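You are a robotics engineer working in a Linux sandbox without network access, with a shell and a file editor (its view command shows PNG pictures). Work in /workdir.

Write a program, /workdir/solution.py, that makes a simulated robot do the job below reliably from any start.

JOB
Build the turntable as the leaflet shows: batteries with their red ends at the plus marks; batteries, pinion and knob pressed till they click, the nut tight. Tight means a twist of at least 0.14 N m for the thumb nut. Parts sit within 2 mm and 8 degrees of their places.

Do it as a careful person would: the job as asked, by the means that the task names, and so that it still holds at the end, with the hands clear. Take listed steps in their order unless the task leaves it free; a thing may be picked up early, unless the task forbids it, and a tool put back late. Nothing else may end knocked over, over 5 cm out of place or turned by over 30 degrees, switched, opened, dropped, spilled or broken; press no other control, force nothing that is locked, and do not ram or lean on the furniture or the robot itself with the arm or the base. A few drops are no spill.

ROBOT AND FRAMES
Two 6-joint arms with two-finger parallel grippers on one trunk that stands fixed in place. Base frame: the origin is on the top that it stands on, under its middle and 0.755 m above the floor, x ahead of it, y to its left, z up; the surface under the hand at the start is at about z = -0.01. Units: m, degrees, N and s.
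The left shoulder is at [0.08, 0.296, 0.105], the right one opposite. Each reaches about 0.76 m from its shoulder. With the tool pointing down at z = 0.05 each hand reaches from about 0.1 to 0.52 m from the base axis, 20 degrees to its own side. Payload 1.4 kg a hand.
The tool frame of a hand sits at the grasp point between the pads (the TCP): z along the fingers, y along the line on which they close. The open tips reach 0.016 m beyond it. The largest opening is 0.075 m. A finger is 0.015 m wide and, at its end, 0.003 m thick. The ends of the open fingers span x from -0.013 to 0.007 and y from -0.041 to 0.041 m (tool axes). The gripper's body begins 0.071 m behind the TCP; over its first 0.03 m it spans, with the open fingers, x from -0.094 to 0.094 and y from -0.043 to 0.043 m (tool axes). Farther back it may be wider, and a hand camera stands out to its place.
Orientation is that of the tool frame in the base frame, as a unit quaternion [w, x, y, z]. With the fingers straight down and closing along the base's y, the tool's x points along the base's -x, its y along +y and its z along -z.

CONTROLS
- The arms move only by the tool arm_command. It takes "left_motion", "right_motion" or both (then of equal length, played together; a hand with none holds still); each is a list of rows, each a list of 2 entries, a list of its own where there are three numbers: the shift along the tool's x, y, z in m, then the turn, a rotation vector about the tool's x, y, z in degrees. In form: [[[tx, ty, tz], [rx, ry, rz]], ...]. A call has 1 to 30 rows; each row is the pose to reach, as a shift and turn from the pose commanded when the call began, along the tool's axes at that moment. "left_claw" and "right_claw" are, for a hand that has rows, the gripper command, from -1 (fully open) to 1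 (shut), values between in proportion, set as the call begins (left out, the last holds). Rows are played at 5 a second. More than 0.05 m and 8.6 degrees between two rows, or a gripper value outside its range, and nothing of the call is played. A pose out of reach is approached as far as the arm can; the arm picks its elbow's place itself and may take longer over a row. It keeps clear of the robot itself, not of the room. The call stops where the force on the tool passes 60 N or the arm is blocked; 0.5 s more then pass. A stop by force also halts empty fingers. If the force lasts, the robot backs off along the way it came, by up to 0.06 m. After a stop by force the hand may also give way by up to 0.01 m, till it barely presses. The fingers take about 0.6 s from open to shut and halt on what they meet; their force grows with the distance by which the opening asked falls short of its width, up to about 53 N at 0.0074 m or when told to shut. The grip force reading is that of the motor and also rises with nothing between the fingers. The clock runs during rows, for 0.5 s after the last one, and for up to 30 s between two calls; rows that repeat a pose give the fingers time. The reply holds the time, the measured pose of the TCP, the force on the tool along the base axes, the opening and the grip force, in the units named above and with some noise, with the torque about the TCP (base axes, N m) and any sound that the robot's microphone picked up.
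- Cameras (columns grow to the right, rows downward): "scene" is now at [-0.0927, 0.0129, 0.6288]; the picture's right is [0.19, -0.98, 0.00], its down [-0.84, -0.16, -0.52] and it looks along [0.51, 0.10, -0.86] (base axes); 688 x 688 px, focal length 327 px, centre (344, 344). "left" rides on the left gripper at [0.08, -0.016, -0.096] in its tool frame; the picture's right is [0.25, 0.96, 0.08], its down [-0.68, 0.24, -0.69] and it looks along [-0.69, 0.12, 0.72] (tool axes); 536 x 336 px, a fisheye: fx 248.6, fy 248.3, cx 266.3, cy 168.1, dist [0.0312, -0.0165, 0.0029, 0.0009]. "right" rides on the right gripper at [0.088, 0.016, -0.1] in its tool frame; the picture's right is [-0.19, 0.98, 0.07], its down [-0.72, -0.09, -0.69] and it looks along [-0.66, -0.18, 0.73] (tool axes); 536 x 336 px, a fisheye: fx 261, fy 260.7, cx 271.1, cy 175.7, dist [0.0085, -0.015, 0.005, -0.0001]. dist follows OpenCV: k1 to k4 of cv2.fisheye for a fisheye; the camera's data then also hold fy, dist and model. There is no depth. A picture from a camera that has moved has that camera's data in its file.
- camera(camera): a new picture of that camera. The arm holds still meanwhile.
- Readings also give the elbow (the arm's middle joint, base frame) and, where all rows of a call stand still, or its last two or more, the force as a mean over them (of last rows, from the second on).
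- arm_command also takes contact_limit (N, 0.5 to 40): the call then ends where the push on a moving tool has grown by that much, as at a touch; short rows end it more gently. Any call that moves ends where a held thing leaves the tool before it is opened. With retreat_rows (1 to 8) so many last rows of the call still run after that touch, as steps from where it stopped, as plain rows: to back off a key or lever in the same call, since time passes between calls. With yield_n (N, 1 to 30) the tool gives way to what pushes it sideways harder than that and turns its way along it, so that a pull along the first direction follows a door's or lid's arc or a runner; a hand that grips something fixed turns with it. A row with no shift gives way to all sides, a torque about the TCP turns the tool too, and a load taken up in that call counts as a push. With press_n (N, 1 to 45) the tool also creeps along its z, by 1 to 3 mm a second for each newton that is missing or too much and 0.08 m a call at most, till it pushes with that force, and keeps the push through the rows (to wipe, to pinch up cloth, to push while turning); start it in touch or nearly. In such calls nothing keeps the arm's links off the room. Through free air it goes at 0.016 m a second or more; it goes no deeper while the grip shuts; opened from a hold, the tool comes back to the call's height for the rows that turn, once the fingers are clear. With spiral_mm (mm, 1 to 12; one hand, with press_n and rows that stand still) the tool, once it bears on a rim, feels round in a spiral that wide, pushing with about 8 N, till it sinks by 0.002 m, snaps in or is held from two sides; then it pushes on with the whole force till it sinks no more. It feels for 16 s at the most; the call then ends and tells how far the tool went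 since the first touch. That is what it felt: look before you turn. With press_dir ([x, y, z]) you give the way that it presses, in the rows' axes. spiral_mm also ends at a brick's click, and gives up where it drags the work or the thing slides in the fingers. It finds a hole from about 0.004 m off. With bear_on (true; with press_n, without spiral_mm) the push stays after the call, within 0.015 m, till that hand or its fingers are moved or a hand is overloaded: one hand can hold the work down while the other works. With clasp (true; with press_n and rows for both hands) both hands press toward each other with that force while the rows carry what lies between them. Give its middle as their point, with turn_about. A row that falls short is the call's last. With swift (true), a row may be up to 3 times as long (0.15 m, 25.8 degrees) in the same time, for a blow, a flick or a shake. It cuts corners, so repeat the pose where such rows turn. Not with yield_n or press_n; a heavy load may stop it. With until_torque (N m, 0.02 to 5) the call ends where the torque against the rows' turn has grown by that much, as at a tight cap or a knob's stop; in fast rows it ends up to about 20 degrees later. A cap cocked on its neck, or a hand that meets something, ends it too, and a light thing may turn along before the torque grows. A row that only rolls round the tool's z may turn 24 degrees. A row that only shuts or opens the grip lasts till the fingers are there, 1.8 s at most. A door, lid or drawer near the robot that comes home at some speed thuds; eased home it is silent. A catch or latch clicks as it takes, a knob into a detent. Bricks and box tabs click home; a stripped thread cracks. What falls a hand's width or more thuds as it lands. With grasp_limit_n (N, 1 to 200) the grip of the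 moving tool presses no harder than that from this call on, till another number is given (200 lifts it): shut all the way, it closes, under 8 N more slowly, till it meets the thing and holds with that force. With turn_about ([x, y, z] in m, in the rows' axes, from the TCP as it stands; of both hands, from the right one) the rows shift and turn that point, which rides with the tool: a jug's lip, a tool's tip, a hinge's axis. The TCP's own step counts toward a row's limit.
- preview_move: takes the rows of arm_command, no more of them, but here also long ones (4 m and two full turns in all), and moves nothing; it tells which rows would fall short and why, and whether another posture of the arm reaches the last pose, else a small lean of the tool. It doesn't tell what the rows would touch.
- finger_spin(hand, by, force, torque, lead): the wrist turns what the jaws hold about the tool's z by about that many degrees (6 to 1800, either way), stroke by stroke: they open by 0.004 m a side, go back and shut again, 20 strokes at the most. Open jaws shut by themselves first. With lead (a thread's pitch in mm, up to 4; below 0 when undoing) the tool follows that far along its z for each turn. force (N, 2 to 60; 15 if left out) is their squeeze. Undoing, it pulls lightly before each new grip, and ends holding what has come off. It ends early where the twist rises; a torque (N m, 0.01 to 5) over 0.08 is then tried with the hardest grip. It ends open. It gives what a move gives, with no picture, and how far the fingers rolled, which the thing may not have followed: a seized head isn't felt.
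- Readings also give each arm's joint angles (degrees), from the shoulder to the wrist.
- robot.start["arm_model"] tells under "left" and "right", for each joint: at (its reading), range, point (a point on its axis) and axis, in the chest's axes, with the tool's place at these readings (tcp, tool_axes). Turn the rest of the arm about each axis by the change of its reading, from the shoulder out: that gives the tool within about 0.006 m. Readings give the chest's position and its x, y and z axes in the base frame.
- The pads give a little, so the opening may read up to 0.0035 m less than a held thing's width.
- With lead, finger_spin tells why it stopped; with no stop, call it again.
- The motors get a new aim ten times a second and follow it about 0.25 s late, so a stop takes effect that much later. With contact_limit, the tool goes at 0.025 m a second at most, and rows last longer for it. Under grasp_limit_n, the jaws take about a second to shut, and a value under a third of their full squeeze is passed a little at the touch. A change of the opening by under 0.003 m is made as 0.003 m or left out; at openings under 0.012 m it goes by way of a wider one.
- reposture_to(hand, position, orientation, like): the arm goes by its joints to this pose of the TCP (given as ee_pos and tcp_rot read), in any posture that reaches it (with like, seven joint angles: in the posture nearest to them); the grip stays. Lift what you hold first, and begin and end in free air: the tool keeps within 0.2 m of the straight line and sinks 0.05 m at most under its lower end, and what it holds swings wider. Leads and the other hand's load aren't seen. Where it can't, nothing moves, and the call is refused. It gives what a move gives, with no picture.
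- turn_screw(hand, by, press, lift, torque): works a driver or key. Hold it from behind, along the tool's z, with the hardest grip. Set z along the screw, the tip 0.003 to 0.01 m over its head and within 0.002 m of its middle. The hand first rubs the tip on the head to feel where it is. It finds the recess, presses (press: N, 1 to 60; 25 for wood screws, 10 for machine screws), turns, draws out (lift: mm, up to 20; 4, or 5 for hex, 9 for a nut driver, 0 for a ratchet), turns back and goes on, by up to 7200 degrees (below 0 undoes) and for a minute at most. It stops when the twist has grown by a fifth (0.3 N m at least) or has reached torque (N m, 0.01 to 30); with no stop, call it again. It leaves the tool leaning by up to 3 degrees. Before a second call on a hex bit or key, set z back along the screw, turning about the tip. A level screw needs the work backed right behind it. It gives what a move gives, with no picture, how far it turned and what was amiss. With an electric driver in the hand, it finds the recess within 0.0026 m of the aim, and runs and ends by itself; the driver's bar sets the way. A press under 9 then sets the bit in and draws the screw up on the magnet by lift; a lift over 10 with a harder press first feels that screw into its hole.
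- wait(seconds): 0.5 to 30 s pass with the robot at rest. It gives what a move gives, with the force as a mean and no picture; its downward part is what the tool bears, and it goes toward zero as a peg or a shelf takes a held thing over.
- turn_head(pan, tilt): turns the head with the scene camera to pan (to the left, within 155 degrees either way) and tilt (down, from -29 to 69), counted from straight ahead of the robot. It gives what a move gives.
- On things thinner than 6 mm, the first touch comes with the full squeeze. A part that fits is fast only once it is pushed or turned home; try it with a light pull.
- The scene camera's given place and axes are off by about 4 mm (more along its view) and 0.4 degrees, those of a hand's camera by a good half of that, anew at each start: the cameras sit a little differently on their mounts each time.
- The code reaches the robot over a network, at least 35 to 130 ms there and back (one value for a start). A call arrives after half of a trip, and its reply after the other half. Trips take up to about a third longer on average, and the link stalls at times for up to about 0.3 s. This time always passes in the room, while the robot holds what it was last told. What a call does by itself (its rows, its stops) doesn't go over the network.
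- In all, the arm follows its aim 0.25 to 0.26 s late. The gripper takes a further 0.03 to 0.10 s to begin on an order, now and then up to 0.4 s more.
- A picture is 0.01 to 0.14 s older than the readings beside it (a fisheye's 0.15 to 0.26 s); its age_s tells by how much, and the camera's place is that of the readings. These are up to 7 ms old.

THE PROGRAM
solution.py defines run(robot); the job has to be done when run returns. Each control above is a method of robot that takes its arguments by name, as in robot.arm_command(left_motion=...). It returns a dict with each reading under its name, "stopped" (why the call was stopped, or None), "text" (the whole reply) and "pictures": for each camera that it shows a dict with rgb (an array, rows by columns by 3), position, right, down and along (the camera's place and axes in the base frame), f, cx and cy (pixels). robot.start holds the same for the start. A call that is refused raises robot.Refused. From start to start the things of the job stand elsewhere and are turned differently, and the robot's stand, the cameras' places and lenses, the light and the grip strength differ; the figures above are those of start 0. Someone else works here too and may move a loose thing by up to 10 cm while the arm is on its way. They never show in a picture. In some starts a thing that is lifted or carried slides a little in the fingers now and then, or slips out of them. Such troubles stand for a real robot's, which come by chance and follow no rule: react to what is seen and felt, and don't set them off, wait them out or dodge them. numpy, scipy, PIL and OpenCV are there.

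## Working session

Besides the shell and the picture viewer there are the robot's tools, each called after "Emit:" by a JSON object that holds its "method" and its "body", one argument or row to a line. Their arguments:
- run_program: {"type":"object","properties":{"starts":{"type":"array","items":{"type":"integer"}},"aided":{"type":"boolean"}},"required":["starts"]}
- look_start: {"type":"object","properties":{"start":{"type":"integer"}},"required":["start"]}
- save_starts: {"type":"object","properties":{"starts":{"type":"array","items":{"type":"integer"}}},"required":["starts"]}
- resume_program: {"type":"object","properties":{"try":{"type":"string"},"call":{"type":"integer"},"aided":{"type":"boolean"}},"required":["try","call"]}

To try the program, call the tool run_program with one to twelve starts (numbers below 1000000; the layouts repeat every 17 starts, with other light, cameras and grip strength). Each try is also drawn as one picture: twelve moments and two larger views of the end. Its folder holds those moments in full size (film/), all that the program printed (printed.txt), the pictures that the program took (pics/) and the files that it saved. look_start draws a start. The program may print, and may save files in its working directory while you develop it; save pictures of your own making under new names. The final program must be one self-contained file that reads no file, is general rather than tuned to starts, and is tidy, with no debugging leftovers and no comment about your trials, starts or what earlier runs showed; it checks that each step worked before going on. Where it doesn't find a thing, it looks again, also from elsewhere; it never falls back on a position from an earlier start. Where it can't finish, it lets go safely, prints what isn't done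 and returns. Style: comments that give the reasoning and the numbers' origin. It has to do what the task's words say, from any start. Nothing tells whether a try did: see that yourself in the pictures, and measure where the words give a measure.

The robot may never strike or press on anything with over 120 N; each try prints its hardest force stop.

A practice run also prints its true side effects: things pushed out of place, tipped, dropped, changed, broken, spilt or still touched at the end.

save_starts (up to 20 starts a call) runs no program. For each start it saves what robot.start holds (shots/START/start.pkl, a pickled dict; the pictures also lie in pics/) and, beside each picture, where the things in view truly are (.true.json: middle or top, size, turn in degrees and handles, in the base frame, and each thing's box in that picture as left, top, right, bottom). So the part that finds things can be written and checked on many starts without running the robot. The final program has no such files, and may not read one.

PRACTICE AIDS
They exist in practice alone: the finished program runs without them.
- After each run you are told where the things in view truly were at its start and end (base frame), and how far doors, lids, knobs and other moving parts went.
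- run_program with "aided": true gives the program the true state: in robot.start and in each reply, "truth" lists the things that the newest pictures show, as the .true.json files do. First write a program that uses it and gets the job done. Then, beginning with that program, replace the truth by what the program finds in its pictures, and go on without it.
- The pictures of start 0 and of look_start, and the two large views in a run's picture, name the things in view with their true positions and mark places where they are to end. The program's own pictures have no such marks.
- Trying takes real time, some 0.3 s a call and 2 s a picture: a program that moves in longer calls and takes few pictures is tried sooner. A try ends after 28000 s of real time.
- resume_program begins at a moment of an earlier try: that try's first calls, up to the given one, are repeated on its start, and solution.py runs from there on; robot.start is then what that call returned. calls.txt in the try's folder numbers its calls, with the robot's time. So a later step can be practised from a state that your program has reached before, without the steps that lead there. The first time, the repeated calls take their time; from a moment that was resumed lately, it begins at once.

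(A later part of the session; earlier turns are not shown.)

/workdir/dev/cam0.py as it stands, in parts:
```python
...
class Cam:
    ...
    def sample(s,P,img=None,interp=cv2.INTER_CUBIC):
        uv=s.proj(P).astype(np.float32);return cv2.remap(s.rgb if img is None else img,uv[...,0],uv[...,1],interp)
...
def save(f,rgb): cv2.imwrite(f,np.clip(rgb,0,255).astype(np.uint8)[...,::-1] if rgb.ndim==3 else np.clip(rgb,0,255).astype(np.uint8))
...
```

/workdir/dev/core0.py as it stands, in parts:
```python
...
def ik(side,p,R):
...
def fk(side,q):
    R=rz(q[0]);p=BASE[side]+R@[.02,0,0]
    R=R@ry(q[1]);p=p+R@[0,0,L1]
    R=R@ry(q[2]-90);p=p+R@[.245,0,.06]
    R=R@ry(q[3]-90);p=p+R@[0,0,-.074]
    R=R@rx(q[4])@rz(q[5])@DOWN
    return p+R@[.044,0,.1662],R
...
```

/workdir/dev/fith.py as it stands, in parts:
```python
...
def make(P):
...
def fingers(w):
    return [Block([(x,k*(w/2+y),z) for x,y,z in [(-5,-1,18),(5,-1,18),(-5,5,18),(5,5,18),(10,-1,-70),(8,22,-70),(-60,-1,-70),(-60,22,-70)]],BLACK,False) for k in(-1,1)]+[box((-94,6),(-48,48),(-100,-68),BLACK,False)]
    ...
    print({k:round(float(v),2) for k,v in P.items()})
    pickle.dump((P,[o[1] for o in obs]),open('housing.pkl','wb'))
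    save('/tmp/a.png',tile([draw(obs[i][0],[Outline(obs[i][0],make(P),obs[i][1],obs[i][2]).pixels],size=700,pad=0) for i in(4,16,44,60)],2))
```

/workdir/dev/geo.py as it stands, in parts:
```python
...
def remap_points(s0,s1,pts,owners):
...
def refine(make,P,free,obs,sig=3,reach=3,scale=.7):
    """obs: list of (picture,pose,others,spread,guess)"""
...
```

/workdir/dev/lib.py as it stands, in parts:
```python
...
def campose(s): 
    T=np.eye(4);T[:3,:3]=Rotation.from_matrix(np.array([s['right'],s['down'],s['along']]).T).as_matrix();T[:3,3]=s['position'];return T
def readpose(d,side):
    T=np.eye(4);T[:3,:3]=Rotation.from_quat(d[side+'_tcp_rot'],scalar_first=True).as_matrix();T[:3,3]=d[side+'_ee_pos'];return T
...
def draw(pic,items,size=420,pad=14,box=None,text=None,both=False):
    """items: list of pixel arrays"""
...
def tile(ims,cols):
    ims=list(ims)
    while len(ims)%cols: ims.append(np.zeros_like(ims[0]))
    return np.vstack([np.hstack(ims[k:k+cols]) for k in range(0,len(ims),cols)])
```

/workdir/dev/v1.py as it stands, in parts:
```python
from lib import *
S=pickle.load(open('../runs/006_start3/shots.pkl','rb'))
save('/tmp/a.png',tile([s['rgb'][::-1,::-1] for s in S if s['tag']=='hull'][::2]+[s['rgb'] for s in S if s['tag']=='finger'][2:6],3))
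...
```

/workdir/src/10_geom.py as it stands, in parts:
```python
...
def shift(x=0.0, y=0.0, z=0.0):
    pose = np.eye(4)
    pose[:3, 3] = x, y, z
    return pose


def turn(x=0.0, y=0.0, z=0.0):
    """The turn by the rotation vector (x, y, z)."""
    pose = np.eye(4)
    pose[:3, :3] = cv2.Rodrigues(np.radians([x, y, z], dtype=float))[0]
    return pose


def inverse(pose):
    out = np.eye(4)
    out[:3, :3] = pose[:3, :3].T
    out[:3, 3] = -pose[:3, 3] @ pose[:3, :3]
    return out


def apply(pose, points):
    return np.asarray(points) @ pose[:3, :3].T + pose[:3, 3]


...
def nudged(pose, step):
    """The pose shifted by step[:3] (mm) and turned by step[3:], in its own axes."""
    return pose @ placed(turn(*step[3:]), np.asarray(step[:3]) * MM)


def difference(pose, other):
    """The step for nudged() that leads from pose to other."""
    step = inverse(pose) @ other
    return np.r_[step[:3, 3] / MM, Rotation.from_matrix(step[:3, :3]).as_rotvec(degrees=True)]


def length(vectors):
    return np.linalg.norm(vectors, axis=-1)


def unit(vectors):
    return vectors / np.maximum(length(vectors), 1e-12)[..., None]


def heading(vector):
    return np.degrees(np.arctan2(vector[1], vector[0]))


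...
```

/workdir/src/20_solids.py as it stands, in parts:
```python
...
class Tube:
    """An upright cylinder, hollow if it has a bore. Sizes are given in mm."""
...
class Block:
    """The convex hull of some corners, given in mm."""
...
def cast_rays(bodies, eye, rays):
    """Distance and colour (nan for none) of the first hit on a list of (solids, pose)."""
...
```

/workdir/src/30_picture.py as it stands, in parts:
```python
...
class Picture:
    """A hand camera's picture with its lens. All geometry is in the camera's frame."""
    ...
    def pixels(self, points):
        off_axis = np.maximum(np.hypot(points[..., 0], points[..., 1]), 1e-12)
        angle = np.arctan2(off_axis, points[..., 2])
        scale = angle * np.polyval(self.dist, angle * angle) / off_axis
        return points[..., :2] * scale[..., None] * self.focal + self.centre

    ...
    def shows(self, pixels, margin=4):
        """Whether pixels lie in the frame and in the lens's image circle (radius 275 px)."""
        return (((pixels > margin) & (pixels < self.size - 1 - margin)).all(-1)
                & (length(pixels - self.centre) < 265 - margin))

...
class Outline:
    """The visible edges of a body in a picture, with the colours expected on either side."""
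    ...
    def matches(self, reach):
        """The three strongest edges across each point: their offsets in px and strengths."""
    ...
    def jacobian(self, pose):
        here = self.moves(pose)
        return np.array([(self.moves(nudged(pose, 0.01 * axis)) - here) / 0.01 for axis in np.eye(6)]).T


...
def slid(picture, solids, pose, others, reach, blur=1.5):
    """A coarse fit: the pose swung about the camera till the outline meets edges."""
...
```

View /tmp/a.png

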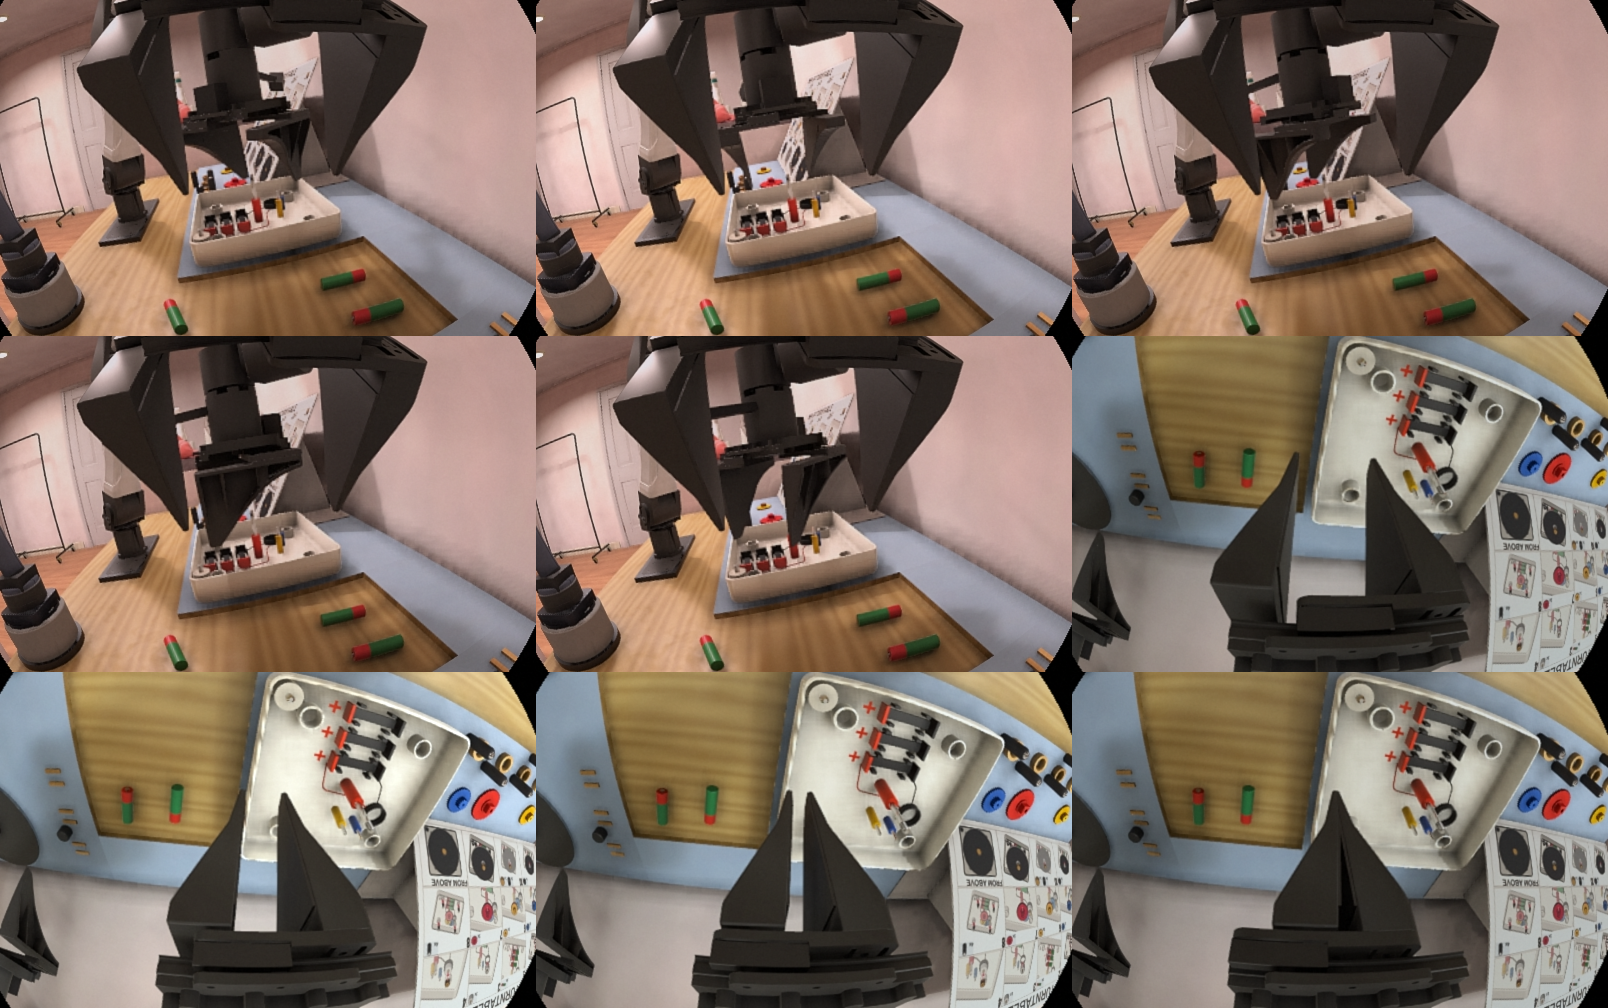

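View /tmp/b.png

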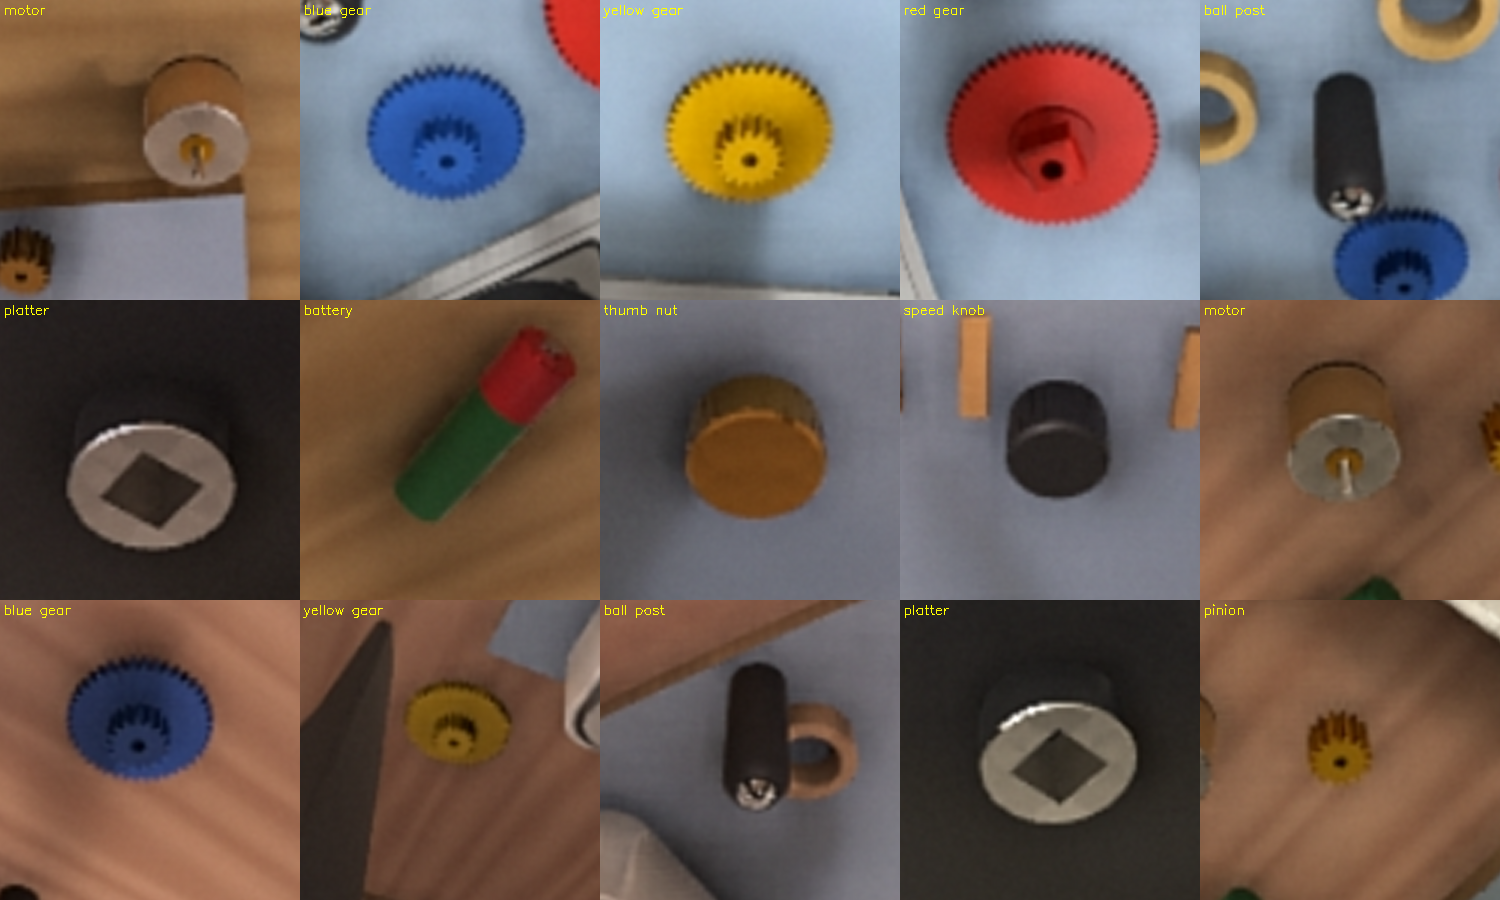

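```bash
cd /workdir/dev; cat > v2.py <<'EOF'
from fith import *
import core0
from cam0 import Cam
P,_=pickle.load(open('housing.pkl','rb'));m=make(P)
S=pickle.load(open('../runs/006_start3/shots.pkl','rb'));H=shift(.313,.152,.004)@turn(z=-1)
def FK(side,q):
    p,R=core0.fk(side,q);T=np.eye(4);T[:3,:3]=R;T[:3,3]=p;return T
def gridded(im,xs,zs,step):
    im=np.ascontiguousarray(im)
    for i,x in enumerate(xs):
        if abs(x/step-round(x/step))<1e-6: im[:,i]=im[:,i]*.6+np.array([0,100,0]);cv2.putText(im,str(round(x)),(i+1,10),0,.33,(255,255,0),1)
    for i,x in enumerate(zs):
        if abs(x/step-round(x/step))<1e-6: im[i]=im[i]*.6+np.array([0,100,0]);cv2.putText(im,str(round(x)),(0,i-1),0,.33,(255,255,0),1)
    return im
ims=[]
Hs=[s for s in S if s['tag']=='hull']
for s,mode in((Hs[6],0),(Hs[2],1)):
    pic=Picture(s);g=inverse(campose(s))@H;oth=[(fingers(75),inverse(campose(s))@readpose(s['read'],s['cam']))]
    f=Fit(pic,m,g,[30]*3+[6]*3,oth,start=slid(pic,m,g,oth,40,2),reaches=(10,6,4,2.5));print(f.support)
    r=readpose(s['read'],'left');T=f.pose@inverse(H)@FK('left',core0.ik('left',r[:3,3],r[:3,:3])+[ 0.01,-0.7,1.03,-0.85,-0.37,1.47])
    xs=np.arange(-110,110,.4);zs=np.arange(-180,30,.4);zz,xx=np.meshgrid(zs,xs,indexing='ij')
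    X=np.dstack([xx,0*xx-37,zz] if mode==0 else [0*xx-20,xx,zz])*MM
    ims.append(gridded(np.clip(pic.sample(pic.pixels(apply(T,X)),pic.rgb).clip(0,1)**.6*300,0,255).astype(np.uint8),xs,zs,20))
top=np.hstack(ims)
ims=[]
F=[s for s in S if s['tag']=='finger']
for s,k,mode in((F[0],1,0),(F[0],-1,0),(F[5],0,1)):
    pic=Picture(s);T=inverse(nudged(campose(s),[1,1,-3,0,.26,.2]))@readpose(s['read'],s['cam'])
    xs=np.arange(-56,17.2,.2) if mode==0 else np.arange(-36.8,36.8,.2);zs=np.arange(-80,25,.2);zz,xx=np.meshgrid(zs,xs,indexing='ij')
    X=np.dstack([xx,0*xx+37.5*k,zz] if mode==0 else [0*xx+5,xx,zz])*MM
    ims.append(gridded(np.clip(pic.sample(pic.pixels(apply(T,X)),pic.rgb).clip(0,1)**.6*380,0,255).astype(np.uint8),xs,zs,10))
b=np.hstack(ims);w=min(b.shape[1],top.shape[1])
save('/tmp/a.png',np.vstack([top[:,:w],b[:,:w]]))
EOF
python3 v2.py
```

```text
0.7948717948717948
0.8063241106719368
```

View /tmp/a.png

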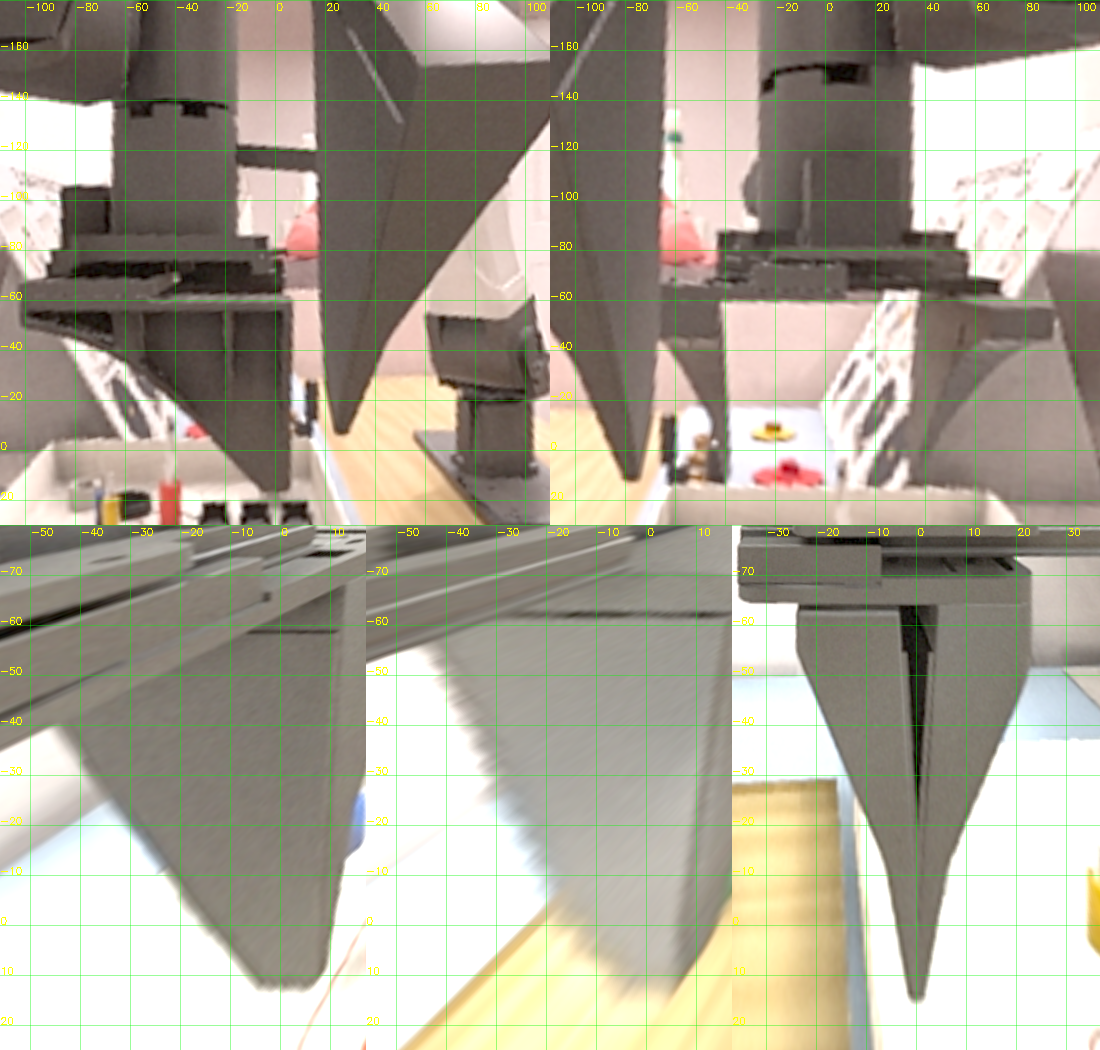

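```bash
cd /workdir/dev; cat > fitf.py <<'EOF'
from geo import *
GREY=(.16,.16,.16)
P=dict(b0=5,b1=6,b2=6,a0=-5,a1=-30,a2=-70,i0=0,i1=.7,i2=2.7,o0=2,o1=6.3,o2=23,z0=16,z1=-11)
def make(P,w):
    g=type('P',(),P)
    sec=lambda k,a,b,i,o,z:[(x,k*(w/2+y),z) for x in(a,b) for y in(i,o)]
    s=[]
    for k in(-1,1):
        A,B,C=sec(k,g.a0,g.b0,g.i0,g.o0,g.z0),sec(k,g.a1,g.b1,g.i1,g.o1,g.z1),sec(k,g.a2,g.b2,g.i2,g.o2,-48)
        s+=[Block(A+B,GREY),Block(B+C,GREY),box((-94,7),(k*(w/2),k*(w/2+25)),(-70,-46),GREY,False)]
    return s+[box((-94,7),(-48,48),(-100,-60),GREY,False)]
if __name__=='__main__':
  obs=[]
  for f in sorted(glob.glob('../shots/*/start.pkl')):
    d=pickle.load(open(f,'rb'))
    for side in('left','right'):
        s=d['pictures'][side];g=inverse(campose(s))@readpose(d,side);obs.append([Picture(s),g,(),[2.3]*3+[.25]*3,g,d[side+'_gripper_width']*1e3,f[9:-10]+side])
  for st in(3,13):
    for s in pickle.load(open(f'../runs/006_start{st}/shots.pkl','rb')):
        if s['tag']=='finger': g=inverse(campose(s))@readpose(s['read'],s['cam']);obs.append([Picture(s),g,(),[2.3]*3+[.25]*3,g,s['read'][s['cam']+'_gripper_width']*1e3,'F%d'%st+s['cam']])
  import geo
  for it in range(7):
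    sup=[]
    for o in obs:
        m=make(P,o[5]);f=Fit(o[0],m,o[4],o[3],start=slid(o[0],m,o[4],(),15) if it<2 else o[1],reaches=(8,4) if it<2 else (3,));o[1]=f.pose;sup.append(f.support)
    # shared dimensions over different openings
    free=list(P);H=np.eye(len(free))/4;gg=np.zeros(len(free))
    for o,su in zip(obs,sup):
        if su<.7 and it>1: continue
        pic,pose=o[:2];s0=make(P,o[5]);alts=[make({**P,k:P[k]+.02},o[5]) for k in free];ol=Outline(pic,s0,pose)
        f,st=ol.matches(4);tr=np.clip((st-.015)/.045,0,1)*st/(st[:,:1]+1e-6);l=tr/(1+(f/(2 if it<3 else 1))**2)**2;e=f[np.arange(len(f)),l.argmax(1)];w=l.max(1)*.3
        A=ol.jacobian(pose);B=np.array([((pic.pixels(apply(pose,remap_points(s0,a,ol.points,ol.owners)))-ol.pixels)*ol.normals).sum(1)/.02 for a in alts]).T
        pr=np.diag(np.array(o[3],float)**-2);AA=np.linalg.inv(A.T*w@A+pr);BA=B.T*w@A
        H+=B.T*w@B-BA@AA@BA.T;gg+=B.T*w@e-BA@AA@(A.T*w@e+pr@difference(pose,o[4]))
    P={k:P[k]+x for k,x in zip(free,np.linalg.solve(H,gg))}
    print(np.median(sup),{k:round(float(v),2) for k,v in P.items()})
  D=np.array([difference(o[4],o[1]) for o in obs]);print(D[:-28].mean(0),D[:-28].std(0),np.sort(sup)[:12])
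  for o,d,su in zip(obs,D,sup):
    if o[6][0]=='F': print(o[6],round(o[5]),d,round(su,2))
  save('/tmp/a.png',tile([draw(obs[i][0],[Outline(obs[i][0],make(P,obs[i][5]),obs[i][1]).pixels],size=600,pad=5) for i in(0,-25)],2))
EOF
time python3 fitf.py
```

```text
0.6754622925253425 {'b0': 6.76, 'b1': 7.04, 'b2': 7.01, 'a0': -5.13, 'a1': -28.48, 'a2': -62.13, 'i0': -0.17, 'i1': 0.59, 'i2': 3.16, 'o0': 2.43, 'o1': 7.12, 'o2': 22.28, 'z0': 15.09, 'z1': -11.61}
0.9016129032258065 {'b0': 7.3, 'b1': 7.36, 'b2': 7.36, 'a0': -4.98, 'a1': -28.08, 'a2': -60.62, 'i0': -0.22, 'i1': 0.55, 'i2': 3.03, 'o0': 2.46, 'o1': 7.19, 'o2': 22.05, 'z0': 14.5, 'z1': -12.16}
0.8978494623655914 {'b0': 7.34, 'b1': 7.33, 'b2': 7.38, 'a0': -5.02, 'a1': -28.1, 'a2': -60.42, 'i0': -0.23, 'i1': 0.55, 'i2': 2.98, 'o0': 2.44, 'o1': 7.2, 'o2': 22.03, 'z0': 14.47, 'z1': -12.15}
0.9026175687666371 {'b0': 7.3, 'b1': 7.28, 'b2': 7.36, 'a0': -5.08, 'a1': -28.17, 'a2': -60.48, 'i0': -0.21, 'i1': 0.58, 'i2': 2.99, 'o0': 2.48, 'o1': 7.23, 'o2': 22.05, 'z0': 14.5, 'z1': -12.12}
0.9015306122448979 {'b0': 7.28, 'b1': 7.26, 'b2': 7.34, 'a0': -5.1, 'a1': -28.21, 'a2': -60.49, 'i0': -0.21, 'i1': 0.59, 'i2': 2.99, 'o0': 2.49, 'o1': 7.25, 'o2': 22.07, 'z0': 14.53, 'z1': -12.11}
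0.9010869565217392 {'b0': 7.26, 'b1': 7.25, 'b2': 7.33, 'a0': -5.11, 'a1': -28.23, 'a2': -60.49, 'i0': -0.21, 'i1': 0.59, 'i2': 2.99, 'o0': 2.5, 'o1': 7.25, 'o2': 22.08, 'z0': 14.54, 'z1': -12.12}
0.899438202247191 {'b0': 7.26, 'b1': 7.25, 'b2': 7.33, 'a0': -5.12, 'a1': -28.24, 'a2': -60.5, 'i0': -0.21, 'i1': 0.59, 'i2': 2.99, 'o0': 2.5, 'o1': 7.25, 'o2': 22.08, 'z0': 14.54, 'z1': -12.12}
[ 0.44 -0.33 -0.49  0.02  0.   -0.01] [1.73 1.75 2.16 0.11 0.06 0.07] [0.64 0.68 0.69 0.69 0.72 0.72 0.73 0.73 0.73 0.74 0.74 0.74]
F3left 75 [-2.21 -1.35  1.2   0.2  -0.02 -0.09] 0.98
F3left 56 [-2.2  -1.64  1.24  0.2  -0.   -0.01] 0.98
F3left 38 [-1.79 -1.63  0.62  0.23 -0.03 -0.06] 0.91
F3left 19 [-1.13 -1.77 -0.24  0.14 -0.08 -0.11] 0.94
F3left 8 [-1.13 -1.73 -0.37  0.17 -0.12 -0.19] 1.0
F3left 0 [-2.43 -1.21 -0.57 -0.04 -0.04  0.  ] 0.79
F3left 75 [-2.47 -1.39  1.36  0.17 -0.02 -0.04] 1.0
F3right 75 [-1.95  1.19  1.24 -0.16  0.06 -0.  ] 0.74
F3right 56 [-1.94  1.15  1.16 -0.16  0.04 -0.01] 0.75
F3right 38 [-1.65  1.13  0.79 -0.19  0.   -0.03] 0.81
F3right 19 [-1.02  1.22  0.06 -0.15 -0.   -0.05] 0.92
F3right 8 [-0.38  1.29 -0.67 -0.15 -0.04 -0.  ] 1.0
F3right 0 [-2.35  0.81 -0.35  0.03 -0.04 -0.  ] 0.85
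F3right 75 [-2.02  1.2   1.23 -0.17  0.08  0.01] 0.76
F13left 75 [-0.54 -0.01  0.88 -0.04 -0.04  0.11] 0.96
F13left 56 [-0.46 -0.55  0.82 -0.01 -0.05  0.11] 0.97
F13left 38 [-0.3  -0.52  0.53 -0.02 -0.04  0.06] 0.89
F13left 19 [ 0.09 -0.16 -0.04 -0.03 -0.03  0.02] 0.96
F13left 8 [ 0.13 -0.14 -0.1  -0.05 -0.05 -0.06] 0.98
F13left 0 [-1.65  0.15 -0.27 -0.05 -0.07  0.  ] 0.94
F13left 75 [-0.68 -0.03  0.67 -0.05 -0.05  0.11] 0.98
F13right 75 [ 1.98  0.54  1.09  0.06  0.11 -0.07] 0.96
F13right 56 [ 2.09  0.52  0.93  0.04  0.12 -0.06] 0.99
F13right 38 [ 2.25  0.61  0.87  0.04  0.13 -0.06] 0.99
F13right 19 [ 3.18  0.65 -0.33  0.1   0.07 -0.  ] 0.99
F13right 8 [ 3.23  0.64 -0.2   0.15  0.05  0.08] 0.98
F13right 0 [-0.05  0.02  1.61  0.06 -0.06 -0.01] 0.98
F13right 75 [ 2.06  0.46  1.13  0.06  0.1  -0.05] 0.97
real	0m25.672s
user	0m24.562s
sys	0m1.006s
```

View /tmp/a.png

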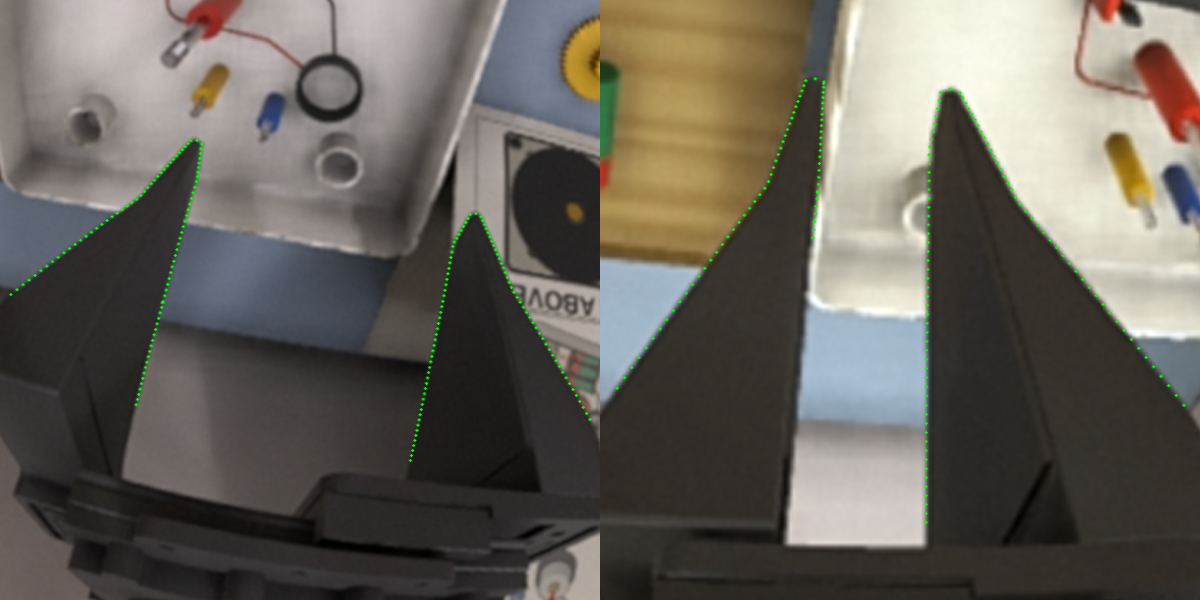

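```bash
cd /workdir/src; cat > 40_linkage.py <<'EOF'

# ----------------------------------------------------------------------------
# The arm's links, and the errors between its readings and where it truly is.
# ----------------------------------------------------------------------------

DOWN = turn(y=180)  # fingers straight down, closing along the base's y

# Link sizes as robot.start["arm_model"] gives them. The TCP lies 44 mm off the last axis.
UPPER_ARM = np.array([0, 0, 0.264])
FOREARM = np.array([0.245, 0, 0.060])
WRIST = np.array([0, 0, -0.074])
HAND = np.array([0.044, 0, 0.1662])
SHOULDER = np.array([0.02, 0, 0])


class Linkage:
    """Kinematics of one arm. Joint angles are counted alike for both arms: the first,
    fifth and sixth from straight ahead, the others as the robot reads them."""

    # What may be wrong: six joint zeros (degrees), the sag of four joints (degrees per
    # N m) and the hand's seat (mm, degrees). The robot's data sheet puts most of the
    # error into the orientation, hence the wrist; the usual sag was measured by camera.
    USUAL = np.r_[np.zeros(6), 0.05, 0.1, 0.6, 0.5, np.zeros(6)]
    SPREAD = np.r_[0.7, 0.8, 0.8, 2, 2, 3, 0.05, 0.1, 0.3, 0.3, 0.7, 0.7, 1.5, 0.25, 0.25, 0.25]

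    def __init__(self, side):
        self.base = np.array([0.06, 0.3 if side == "left" else -0.3, 0.105])
        self.errors = self.USUAL.copy()

    def frames(self, q):
        """Poses of the shoulder, the elbow, the wrist and the tool."""
        shoulder = shift(*self.base) @ turn(z=q[0]) @ shift(*SHOULDER)
        elbow = shoulder @ turn(y=q[1]) @ shift(*UPPER_ARM)
        wrist = elbow @ turn(y=q[2] - 90) @ shift(*FOREARM) @ turn(y=q[3] - 90)
        tool = wrist @ shift(*WRIST) @ turn(x=q[4]) @ turn(z=q[5]) @ DOWN @ shift(*HAND)
        return shoulder, elbow, wrist, tool

    def joints(self, tool):
        """The joint angles for a tool pose; out of reach, the elbow comes out straight."""
        centre = apply(tool, -HAND) - self.base
        swivel = heading(centre)
        back = turn(z=-swivel)
        m = (back @ tool @ DOWN)[:3, :3]
        pitch, roll, spin = np.degrees([np.arctan2(m[0, 2], m[2, 2]), -np.arcsin(np.clip(m[1, 2], -1, 1)),
                                        np.arctan2(m[1, 0], m[1, 1])])
        wrist = apply(back, centre) - apply(turn(y=pitch), WRIST) - SHOULDER
        a, b = length(UPPER_ARM), length(FOREARM)
        bend = np.arccos(np.clip((wrist @ wrist - a * a - b * b) / (2 * a * b), -1, 1))
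        lift = np.degrees(np.arctan2(wrist[0], wrist[2]) - np.arctan2(b * np.sin(bend), a + b * np.cos(bend)))
        elbow = np.degrees(bend + np.arctan2(FOREARM[2], FOREARM[0]))
        return np.array([swivel, lift, elbow, pitch - lift - elbow + 180, roll, spin])

    def slips(self, q, errors):
        """By how much the true joint angles exceed the readings q."""
        shoulder, elbow, wrist, tool = self.frames(q)
        flat = inverse(shoulder)
        elbow_x, wrist_x = (flat @ elbow)[0, 3], (flat @ wrist)[0, 3]
        hand = apply(flat @ tool, [-0.04, 0, -0.11])
        # Torques of rough weights: 12 N at the elbow, 10 N each at the wrist and the hand.
        torques = np.array([12 * elbow_x + 10 * (wrist_x + hand[0]), 10 * (wrist_x + hand[0] - 2 * elbow_x),
                            10 * (hand[0] - wrist_x), -10 * hand[1]])
        return errors[:6] + np.r_[0, errors[6:10] * torques, 0]

    def true_pose(self, reading, errors=None):
        errors = self.errors if errors is None else errors
        q = self.joints(reading)
        return nudged(self.frames(q + self.slips(q, errors))[3], errors[10:])

    def read_joints(self, true_pose):
        """The joint readings at which the tool truly has this pose."""
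        q = self.joints(true_pose @ inverse(nudged(np.eye(4), self.errors[10:])))
        return q - self.slips(q, self.errors)

    def reading(self, true_pose):
        return self.frames(self.read_joints(true_pose))[3]

    def slack(self, true_pose):
        """Degrees left to the nearest joint limit; the elbow is also kept from straightening."""
        q = self.read_joints(true_pose)
        return min(q[1] + 60, q[2] - 27, 165 - q[2], 87 - abs(q[3]), 86 - abs(q[4]), 116 - abs(q[5]))

EOF
cd ../dev; cat > fitp.py <<'EOF'
from geo import *
from scipy.optimize import least_squares
import fitf
FP={'b0': 7.26, 'b1': 7.25, 'b2': 7.33, 'a0': -5.12, 'a1': -28.24, 'a2': -60.5, 'i0': -0.21, 'i1': 0.59, 'i2': 2.99, 'o0': 2.5, 'o1': 7.25, 'o2': 22.08, 'z0': 14.54, 'z1': -12.12}
BLACK=(.15,.15,.16);RED=(.72,.17,.12);YELLOW=(.75,.58,.08);BLUE=(.15,.3,.68);STEEL=(.6,.6,.6);BRASS=(.55,.36,.08);GREEN=(.12,.38,.2)
def G(P): return type('P',(),P)
def gear(c): return lambda P:[Tube(P['r'],0,P['t'],c),Tube(P['r2'],P['t'],P['h'],c,bore=P['b'])]
MODELS={
'blue gear':(gear(BLUE),dict(r=20,t=5,r2=8,h=14,b=2.3),14),
'yellow gear':(gear(YELLOW),dict(r=21,t=5,r2=8,h=14,b=2.3),14),
'red gear':(lambda P:[Tube(P['r'],0,P['t'],RED),Tube(P['r2'],P['t'],P['t2'],RED),box((-P['s'],P['s']),(-P['s'],P['s']),(P['t2'],P['h']),RED),Tube(P['b'],P['h'],P['h']+.05,(.15,.03,.03))],dict(r=28,t=5,r2=11,t2=8,s=7,h=17.5,b=3.3),17.5),
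'ball post':(lambda P:[Tube(P['r'],0,P['t'],BLACK),Tube(P['r2'],P['t'],P['h'],STEEL)],dict(r=8,t=41,r2=4.5,h=43),45.5),
'motor':(lambda P:[Tube(P['r0'],0,P['t'],BLACK),Tube(P['r'],P['t'],P['h'],(.45,.35,.25),lid=STEEL),Tube(P['r2'],P['h'],P['h2'],BRASS),Tube(1,P['h2'],32,STEEL,outlined=False)],dict(r0=12,t=2,r=12,h=21,r2=3.5,h2=22.5),32),
'pinion':(lambda P:[Tube(P['r'],0,P['h'],(.35,.2,.05),lid=BRASS,bore=P['b'])],dict(r=7.2,h=12,b=1.5),12),
'thumb nut':(lambda P:[Tube(P['r'],0,P['h'],(.4,.26,.06),lid=BRASS)],dict(r=14,h=15),15),
'speed knob':(lambda P:[Tube(P['r'],0,P['h'],BLACK)],dict(r=10,h=16),16),
'platter':(lambda P:[Tube(P['r'],0,P['t'],BLACK),Tube(P['r2'],P['t'],P['h'],BLACK,lid=STEEL),box((-P['s'],P['s']),(-P['s'],P['s']),(P['h'],P['h']+.05),(.25,.25,.25))],dict(r=98,t=4,r2=15,h=22,s=7.5),22),
'battery':(lambda P:[Tube(P['r'],P['a'],P['b'],GREEN),Tube(P['r2'],P['b'],P['c'],RED)],dict(r=7.2,r2=7.2,a=-25,b=8,c=24),0),
}
ALL=pickle.load(open('calib.pkl','rb'));OBS={}
for st in(3,13):
    S=pickle.load(open(f'../runs/006_start{st}/shots.pkl','rb'))
    for side in('left','right'):
        s=[s for s in S if s['tag']=='finger' and s['cam']==side][0];g=inverse(campose(s))@readpose(s['read'],side);fm=fitf.make(FP,75);pic=Picture(s)
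        X=inverse(Fit(pic,fm,g,[2.3]*3+[.1]*3,start=slid(pic,fm,g,(),15)).pose)
        K=Linkage(side);o=[x for x in ALL[st] if x['side']==side];H=o[0]['H']@shift(0,0,.005)
        res=lambda v:np.array([difference(K.true_pose(x['read'],v),H@inverse(x['pose'])@inverse(X)) for x in o])
        K.errors=least_squares(lambda v:np.r_[(res(v)/[1,1,1,.2,.2,.2]).ravel(),(v-K.USUAL)/K.SPREAD],K.USUAL).x;print(st,side,K.errors,res(K.errors).std(0))
        for s in S:
            if s['cam']!=side or s['tag'] in('hull','finger'): continue
            cam=K.true_pose(readpose(s['read'],side))@X;pic=Picture(s)
            for t in s['truth']:
                if t['name'] not in MODELS or t['tilt']>2: continue
                T=shift(*t['centre'])@turn(z=t['yaw'])@(turn(y=90) if t['name']=='battery' else shift(z=-MODELS[t['name']][2]/2*MM));g=inverse(cam)@T
                if length(g[:3,3])<.24 and pic.shows(pic.pixels(g[:3,3]),25) and not np.isfinite(cast_rays([(fm,inverse(X))],np.zeros(3),unit(g[None,:3,3]))[0][0]): OBS.setdefault(t['name'],[]).append([pic,g,[(fm,inverse(X))],[2.5,2.5,2,.5,.5,1],g])
ims=[]
for n,(make,P,_) in MODELS.items():
    obs=OBS[n];free=[k for k in P if k not in(('a',) if n=='battery' else ('h',) if 'gear' in n or n=='platter' else ())]
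    for it in range(6):
        sup=[]
        for o in obs:
            m=make(P);f=Fit(o[0],m,o[4],o[3],o[2],start=slid(o[0],m,o[4],o[2],10) if it<2 else o[1],reaches=(6,3) if it<2 else (3,));o[1]=f.pose;sup.append(f.support)
        P,sd=refine(make,P,free,[o for o,s in zip(obs,sup) if s>=np.percentile(sup,25)],sig=1,scale=1.5 if it<3 else .8)
    D=np.array([difference(o[4],o[1]) for o in obs])
    print(n,len(obs),np.median(sup).round(2),{k:round(float(v),2) for k,v in P.items()},np.median(D,0),D.std(0)[:3])
    o=min(obs,key=lambda o:length(o[1][:3,3]));ims.append(draw(o[0],[Outline(o[0],make(P),o[1],o[2]).pixels],size=280,pad=8))
save('/tmp/a.png',tile(ims,5))
EOF
time python3 fitp.py
```

```text
3 left [ 0.02 -0.87  0.09 -0.45 -0.43  1.47  0.03  0.1   0.78  0.51 -0.48 -0.02 -1.13 -0.32 -0.01 -0.01] [0.69 0.61 0.65 0.18 0.14 0.19]
3 right [ 0.09 -0.12 -0.78  1.74 -1.56 -3.42  0.06  0.05  0.79  0.68 -0.23  0.22 -0.12  0.26 -0.1   0.  ] [0.96 0.94 1.28 0.15 0.24 0.17]
13 left [ 0.22 -1.68  0.58 -1.12 -1.47  1.62  0.06  0.08  0.68  0.67 -0.01 -0.03 -1.13 -0.18  0.02 -0.01] [0.7  0.9  1.   0.23 0.17 0.17]
13 right [ 0.96  0.21 -1.14 -0.61 -1.11  1.96  0.02  0.07  0.75  0.6  -0.52  0.8  -1.43  0.03 -0.23 -0.09] [1.1  1.   1.08 0.16 0.41 0.19]
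blue gear 13 0.91 {'r': 20.4, 't': 4.95, 'r2': 8.14, 'h': 14.0, 'b': 1.86} [ 0.7  -0.31 -0.2  -0.04  0.02 -0.  ] [2.1  0.72 0.49]
yellow gear 6 0.88 {'r': 21.79, 't': 3.85, 'r2': 8.0, 'h': 14.0, 'b': 1.89} [-0.47 -1.    0.11 -0.07  0.03  0.  ] [0.96 1.1  0.92]
red gear 8 0.96 {'r': 28.92, 't': 3.3, 'r2': 11.0, 't2': 8.0, 's': 7.0, 'h': 17.5, 'b': 2.96} [-0.3   0.19 -0.28  0.04 -0.14  0.  ] [0.77 0.63 0.54]
ball post 31 0.88 {'r': 7.85, 't': 39.65, 'r2': 4.25, 'h': 42.32} [-0.56  0.48  0.21  0.   -0.02  0.  ] [1.39 1.47 0.64]
motor 30 0.85 {'r0': 12.35, 't': 0.03, 'r': 12.01, 'h': 20.68, 'r2': 3.9, 'h2': 22.31} [-1.6   1.85  0.66  0.03 -0.02 -0.  ] [2.31 1.31 0.63]
pinion 27 0.88 {'r': 7.49, 'h': 11.6, 'b': 1.47} [-3.09  0.75  0.94 -0.01 -0.02 -0.  ] [1.05 1.43 0.6 ]
thumb nut 5 0.97 {'r': 14.41, 'h': 13.16} [ 5.4   3.04  1.41 -0.05 -0.03 -0.  ] [0.66 2.02 1.92]
speed knob 11 1.0 {'r': 10.36, 'h': 13.13} [-0.38 -3.86 -0.52  0.02 -0.01 -0.  ] [1.33 0.78 0.67]
platter 15 0.99 {'r': 97.64, 't': 4.76, 'r2': 16.07, 'h': 22.0, 's': 7.24} [ 6.21 -2.48  0.8  -0.47  0.73  0.14] [0.99 1.24 0.66]
battery 32 0.98 {'r': 6.89, 'r2': 6.94, 'a': -25.0, 'b': 9.19, 'c': 23.79} [-0.93  1.31 -1.03 -0.09 -0.01 -0.  ] [1.41 1.43 3.09]
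real	0m13.613s
user	0m11.892s
sys	0m1.611s
```

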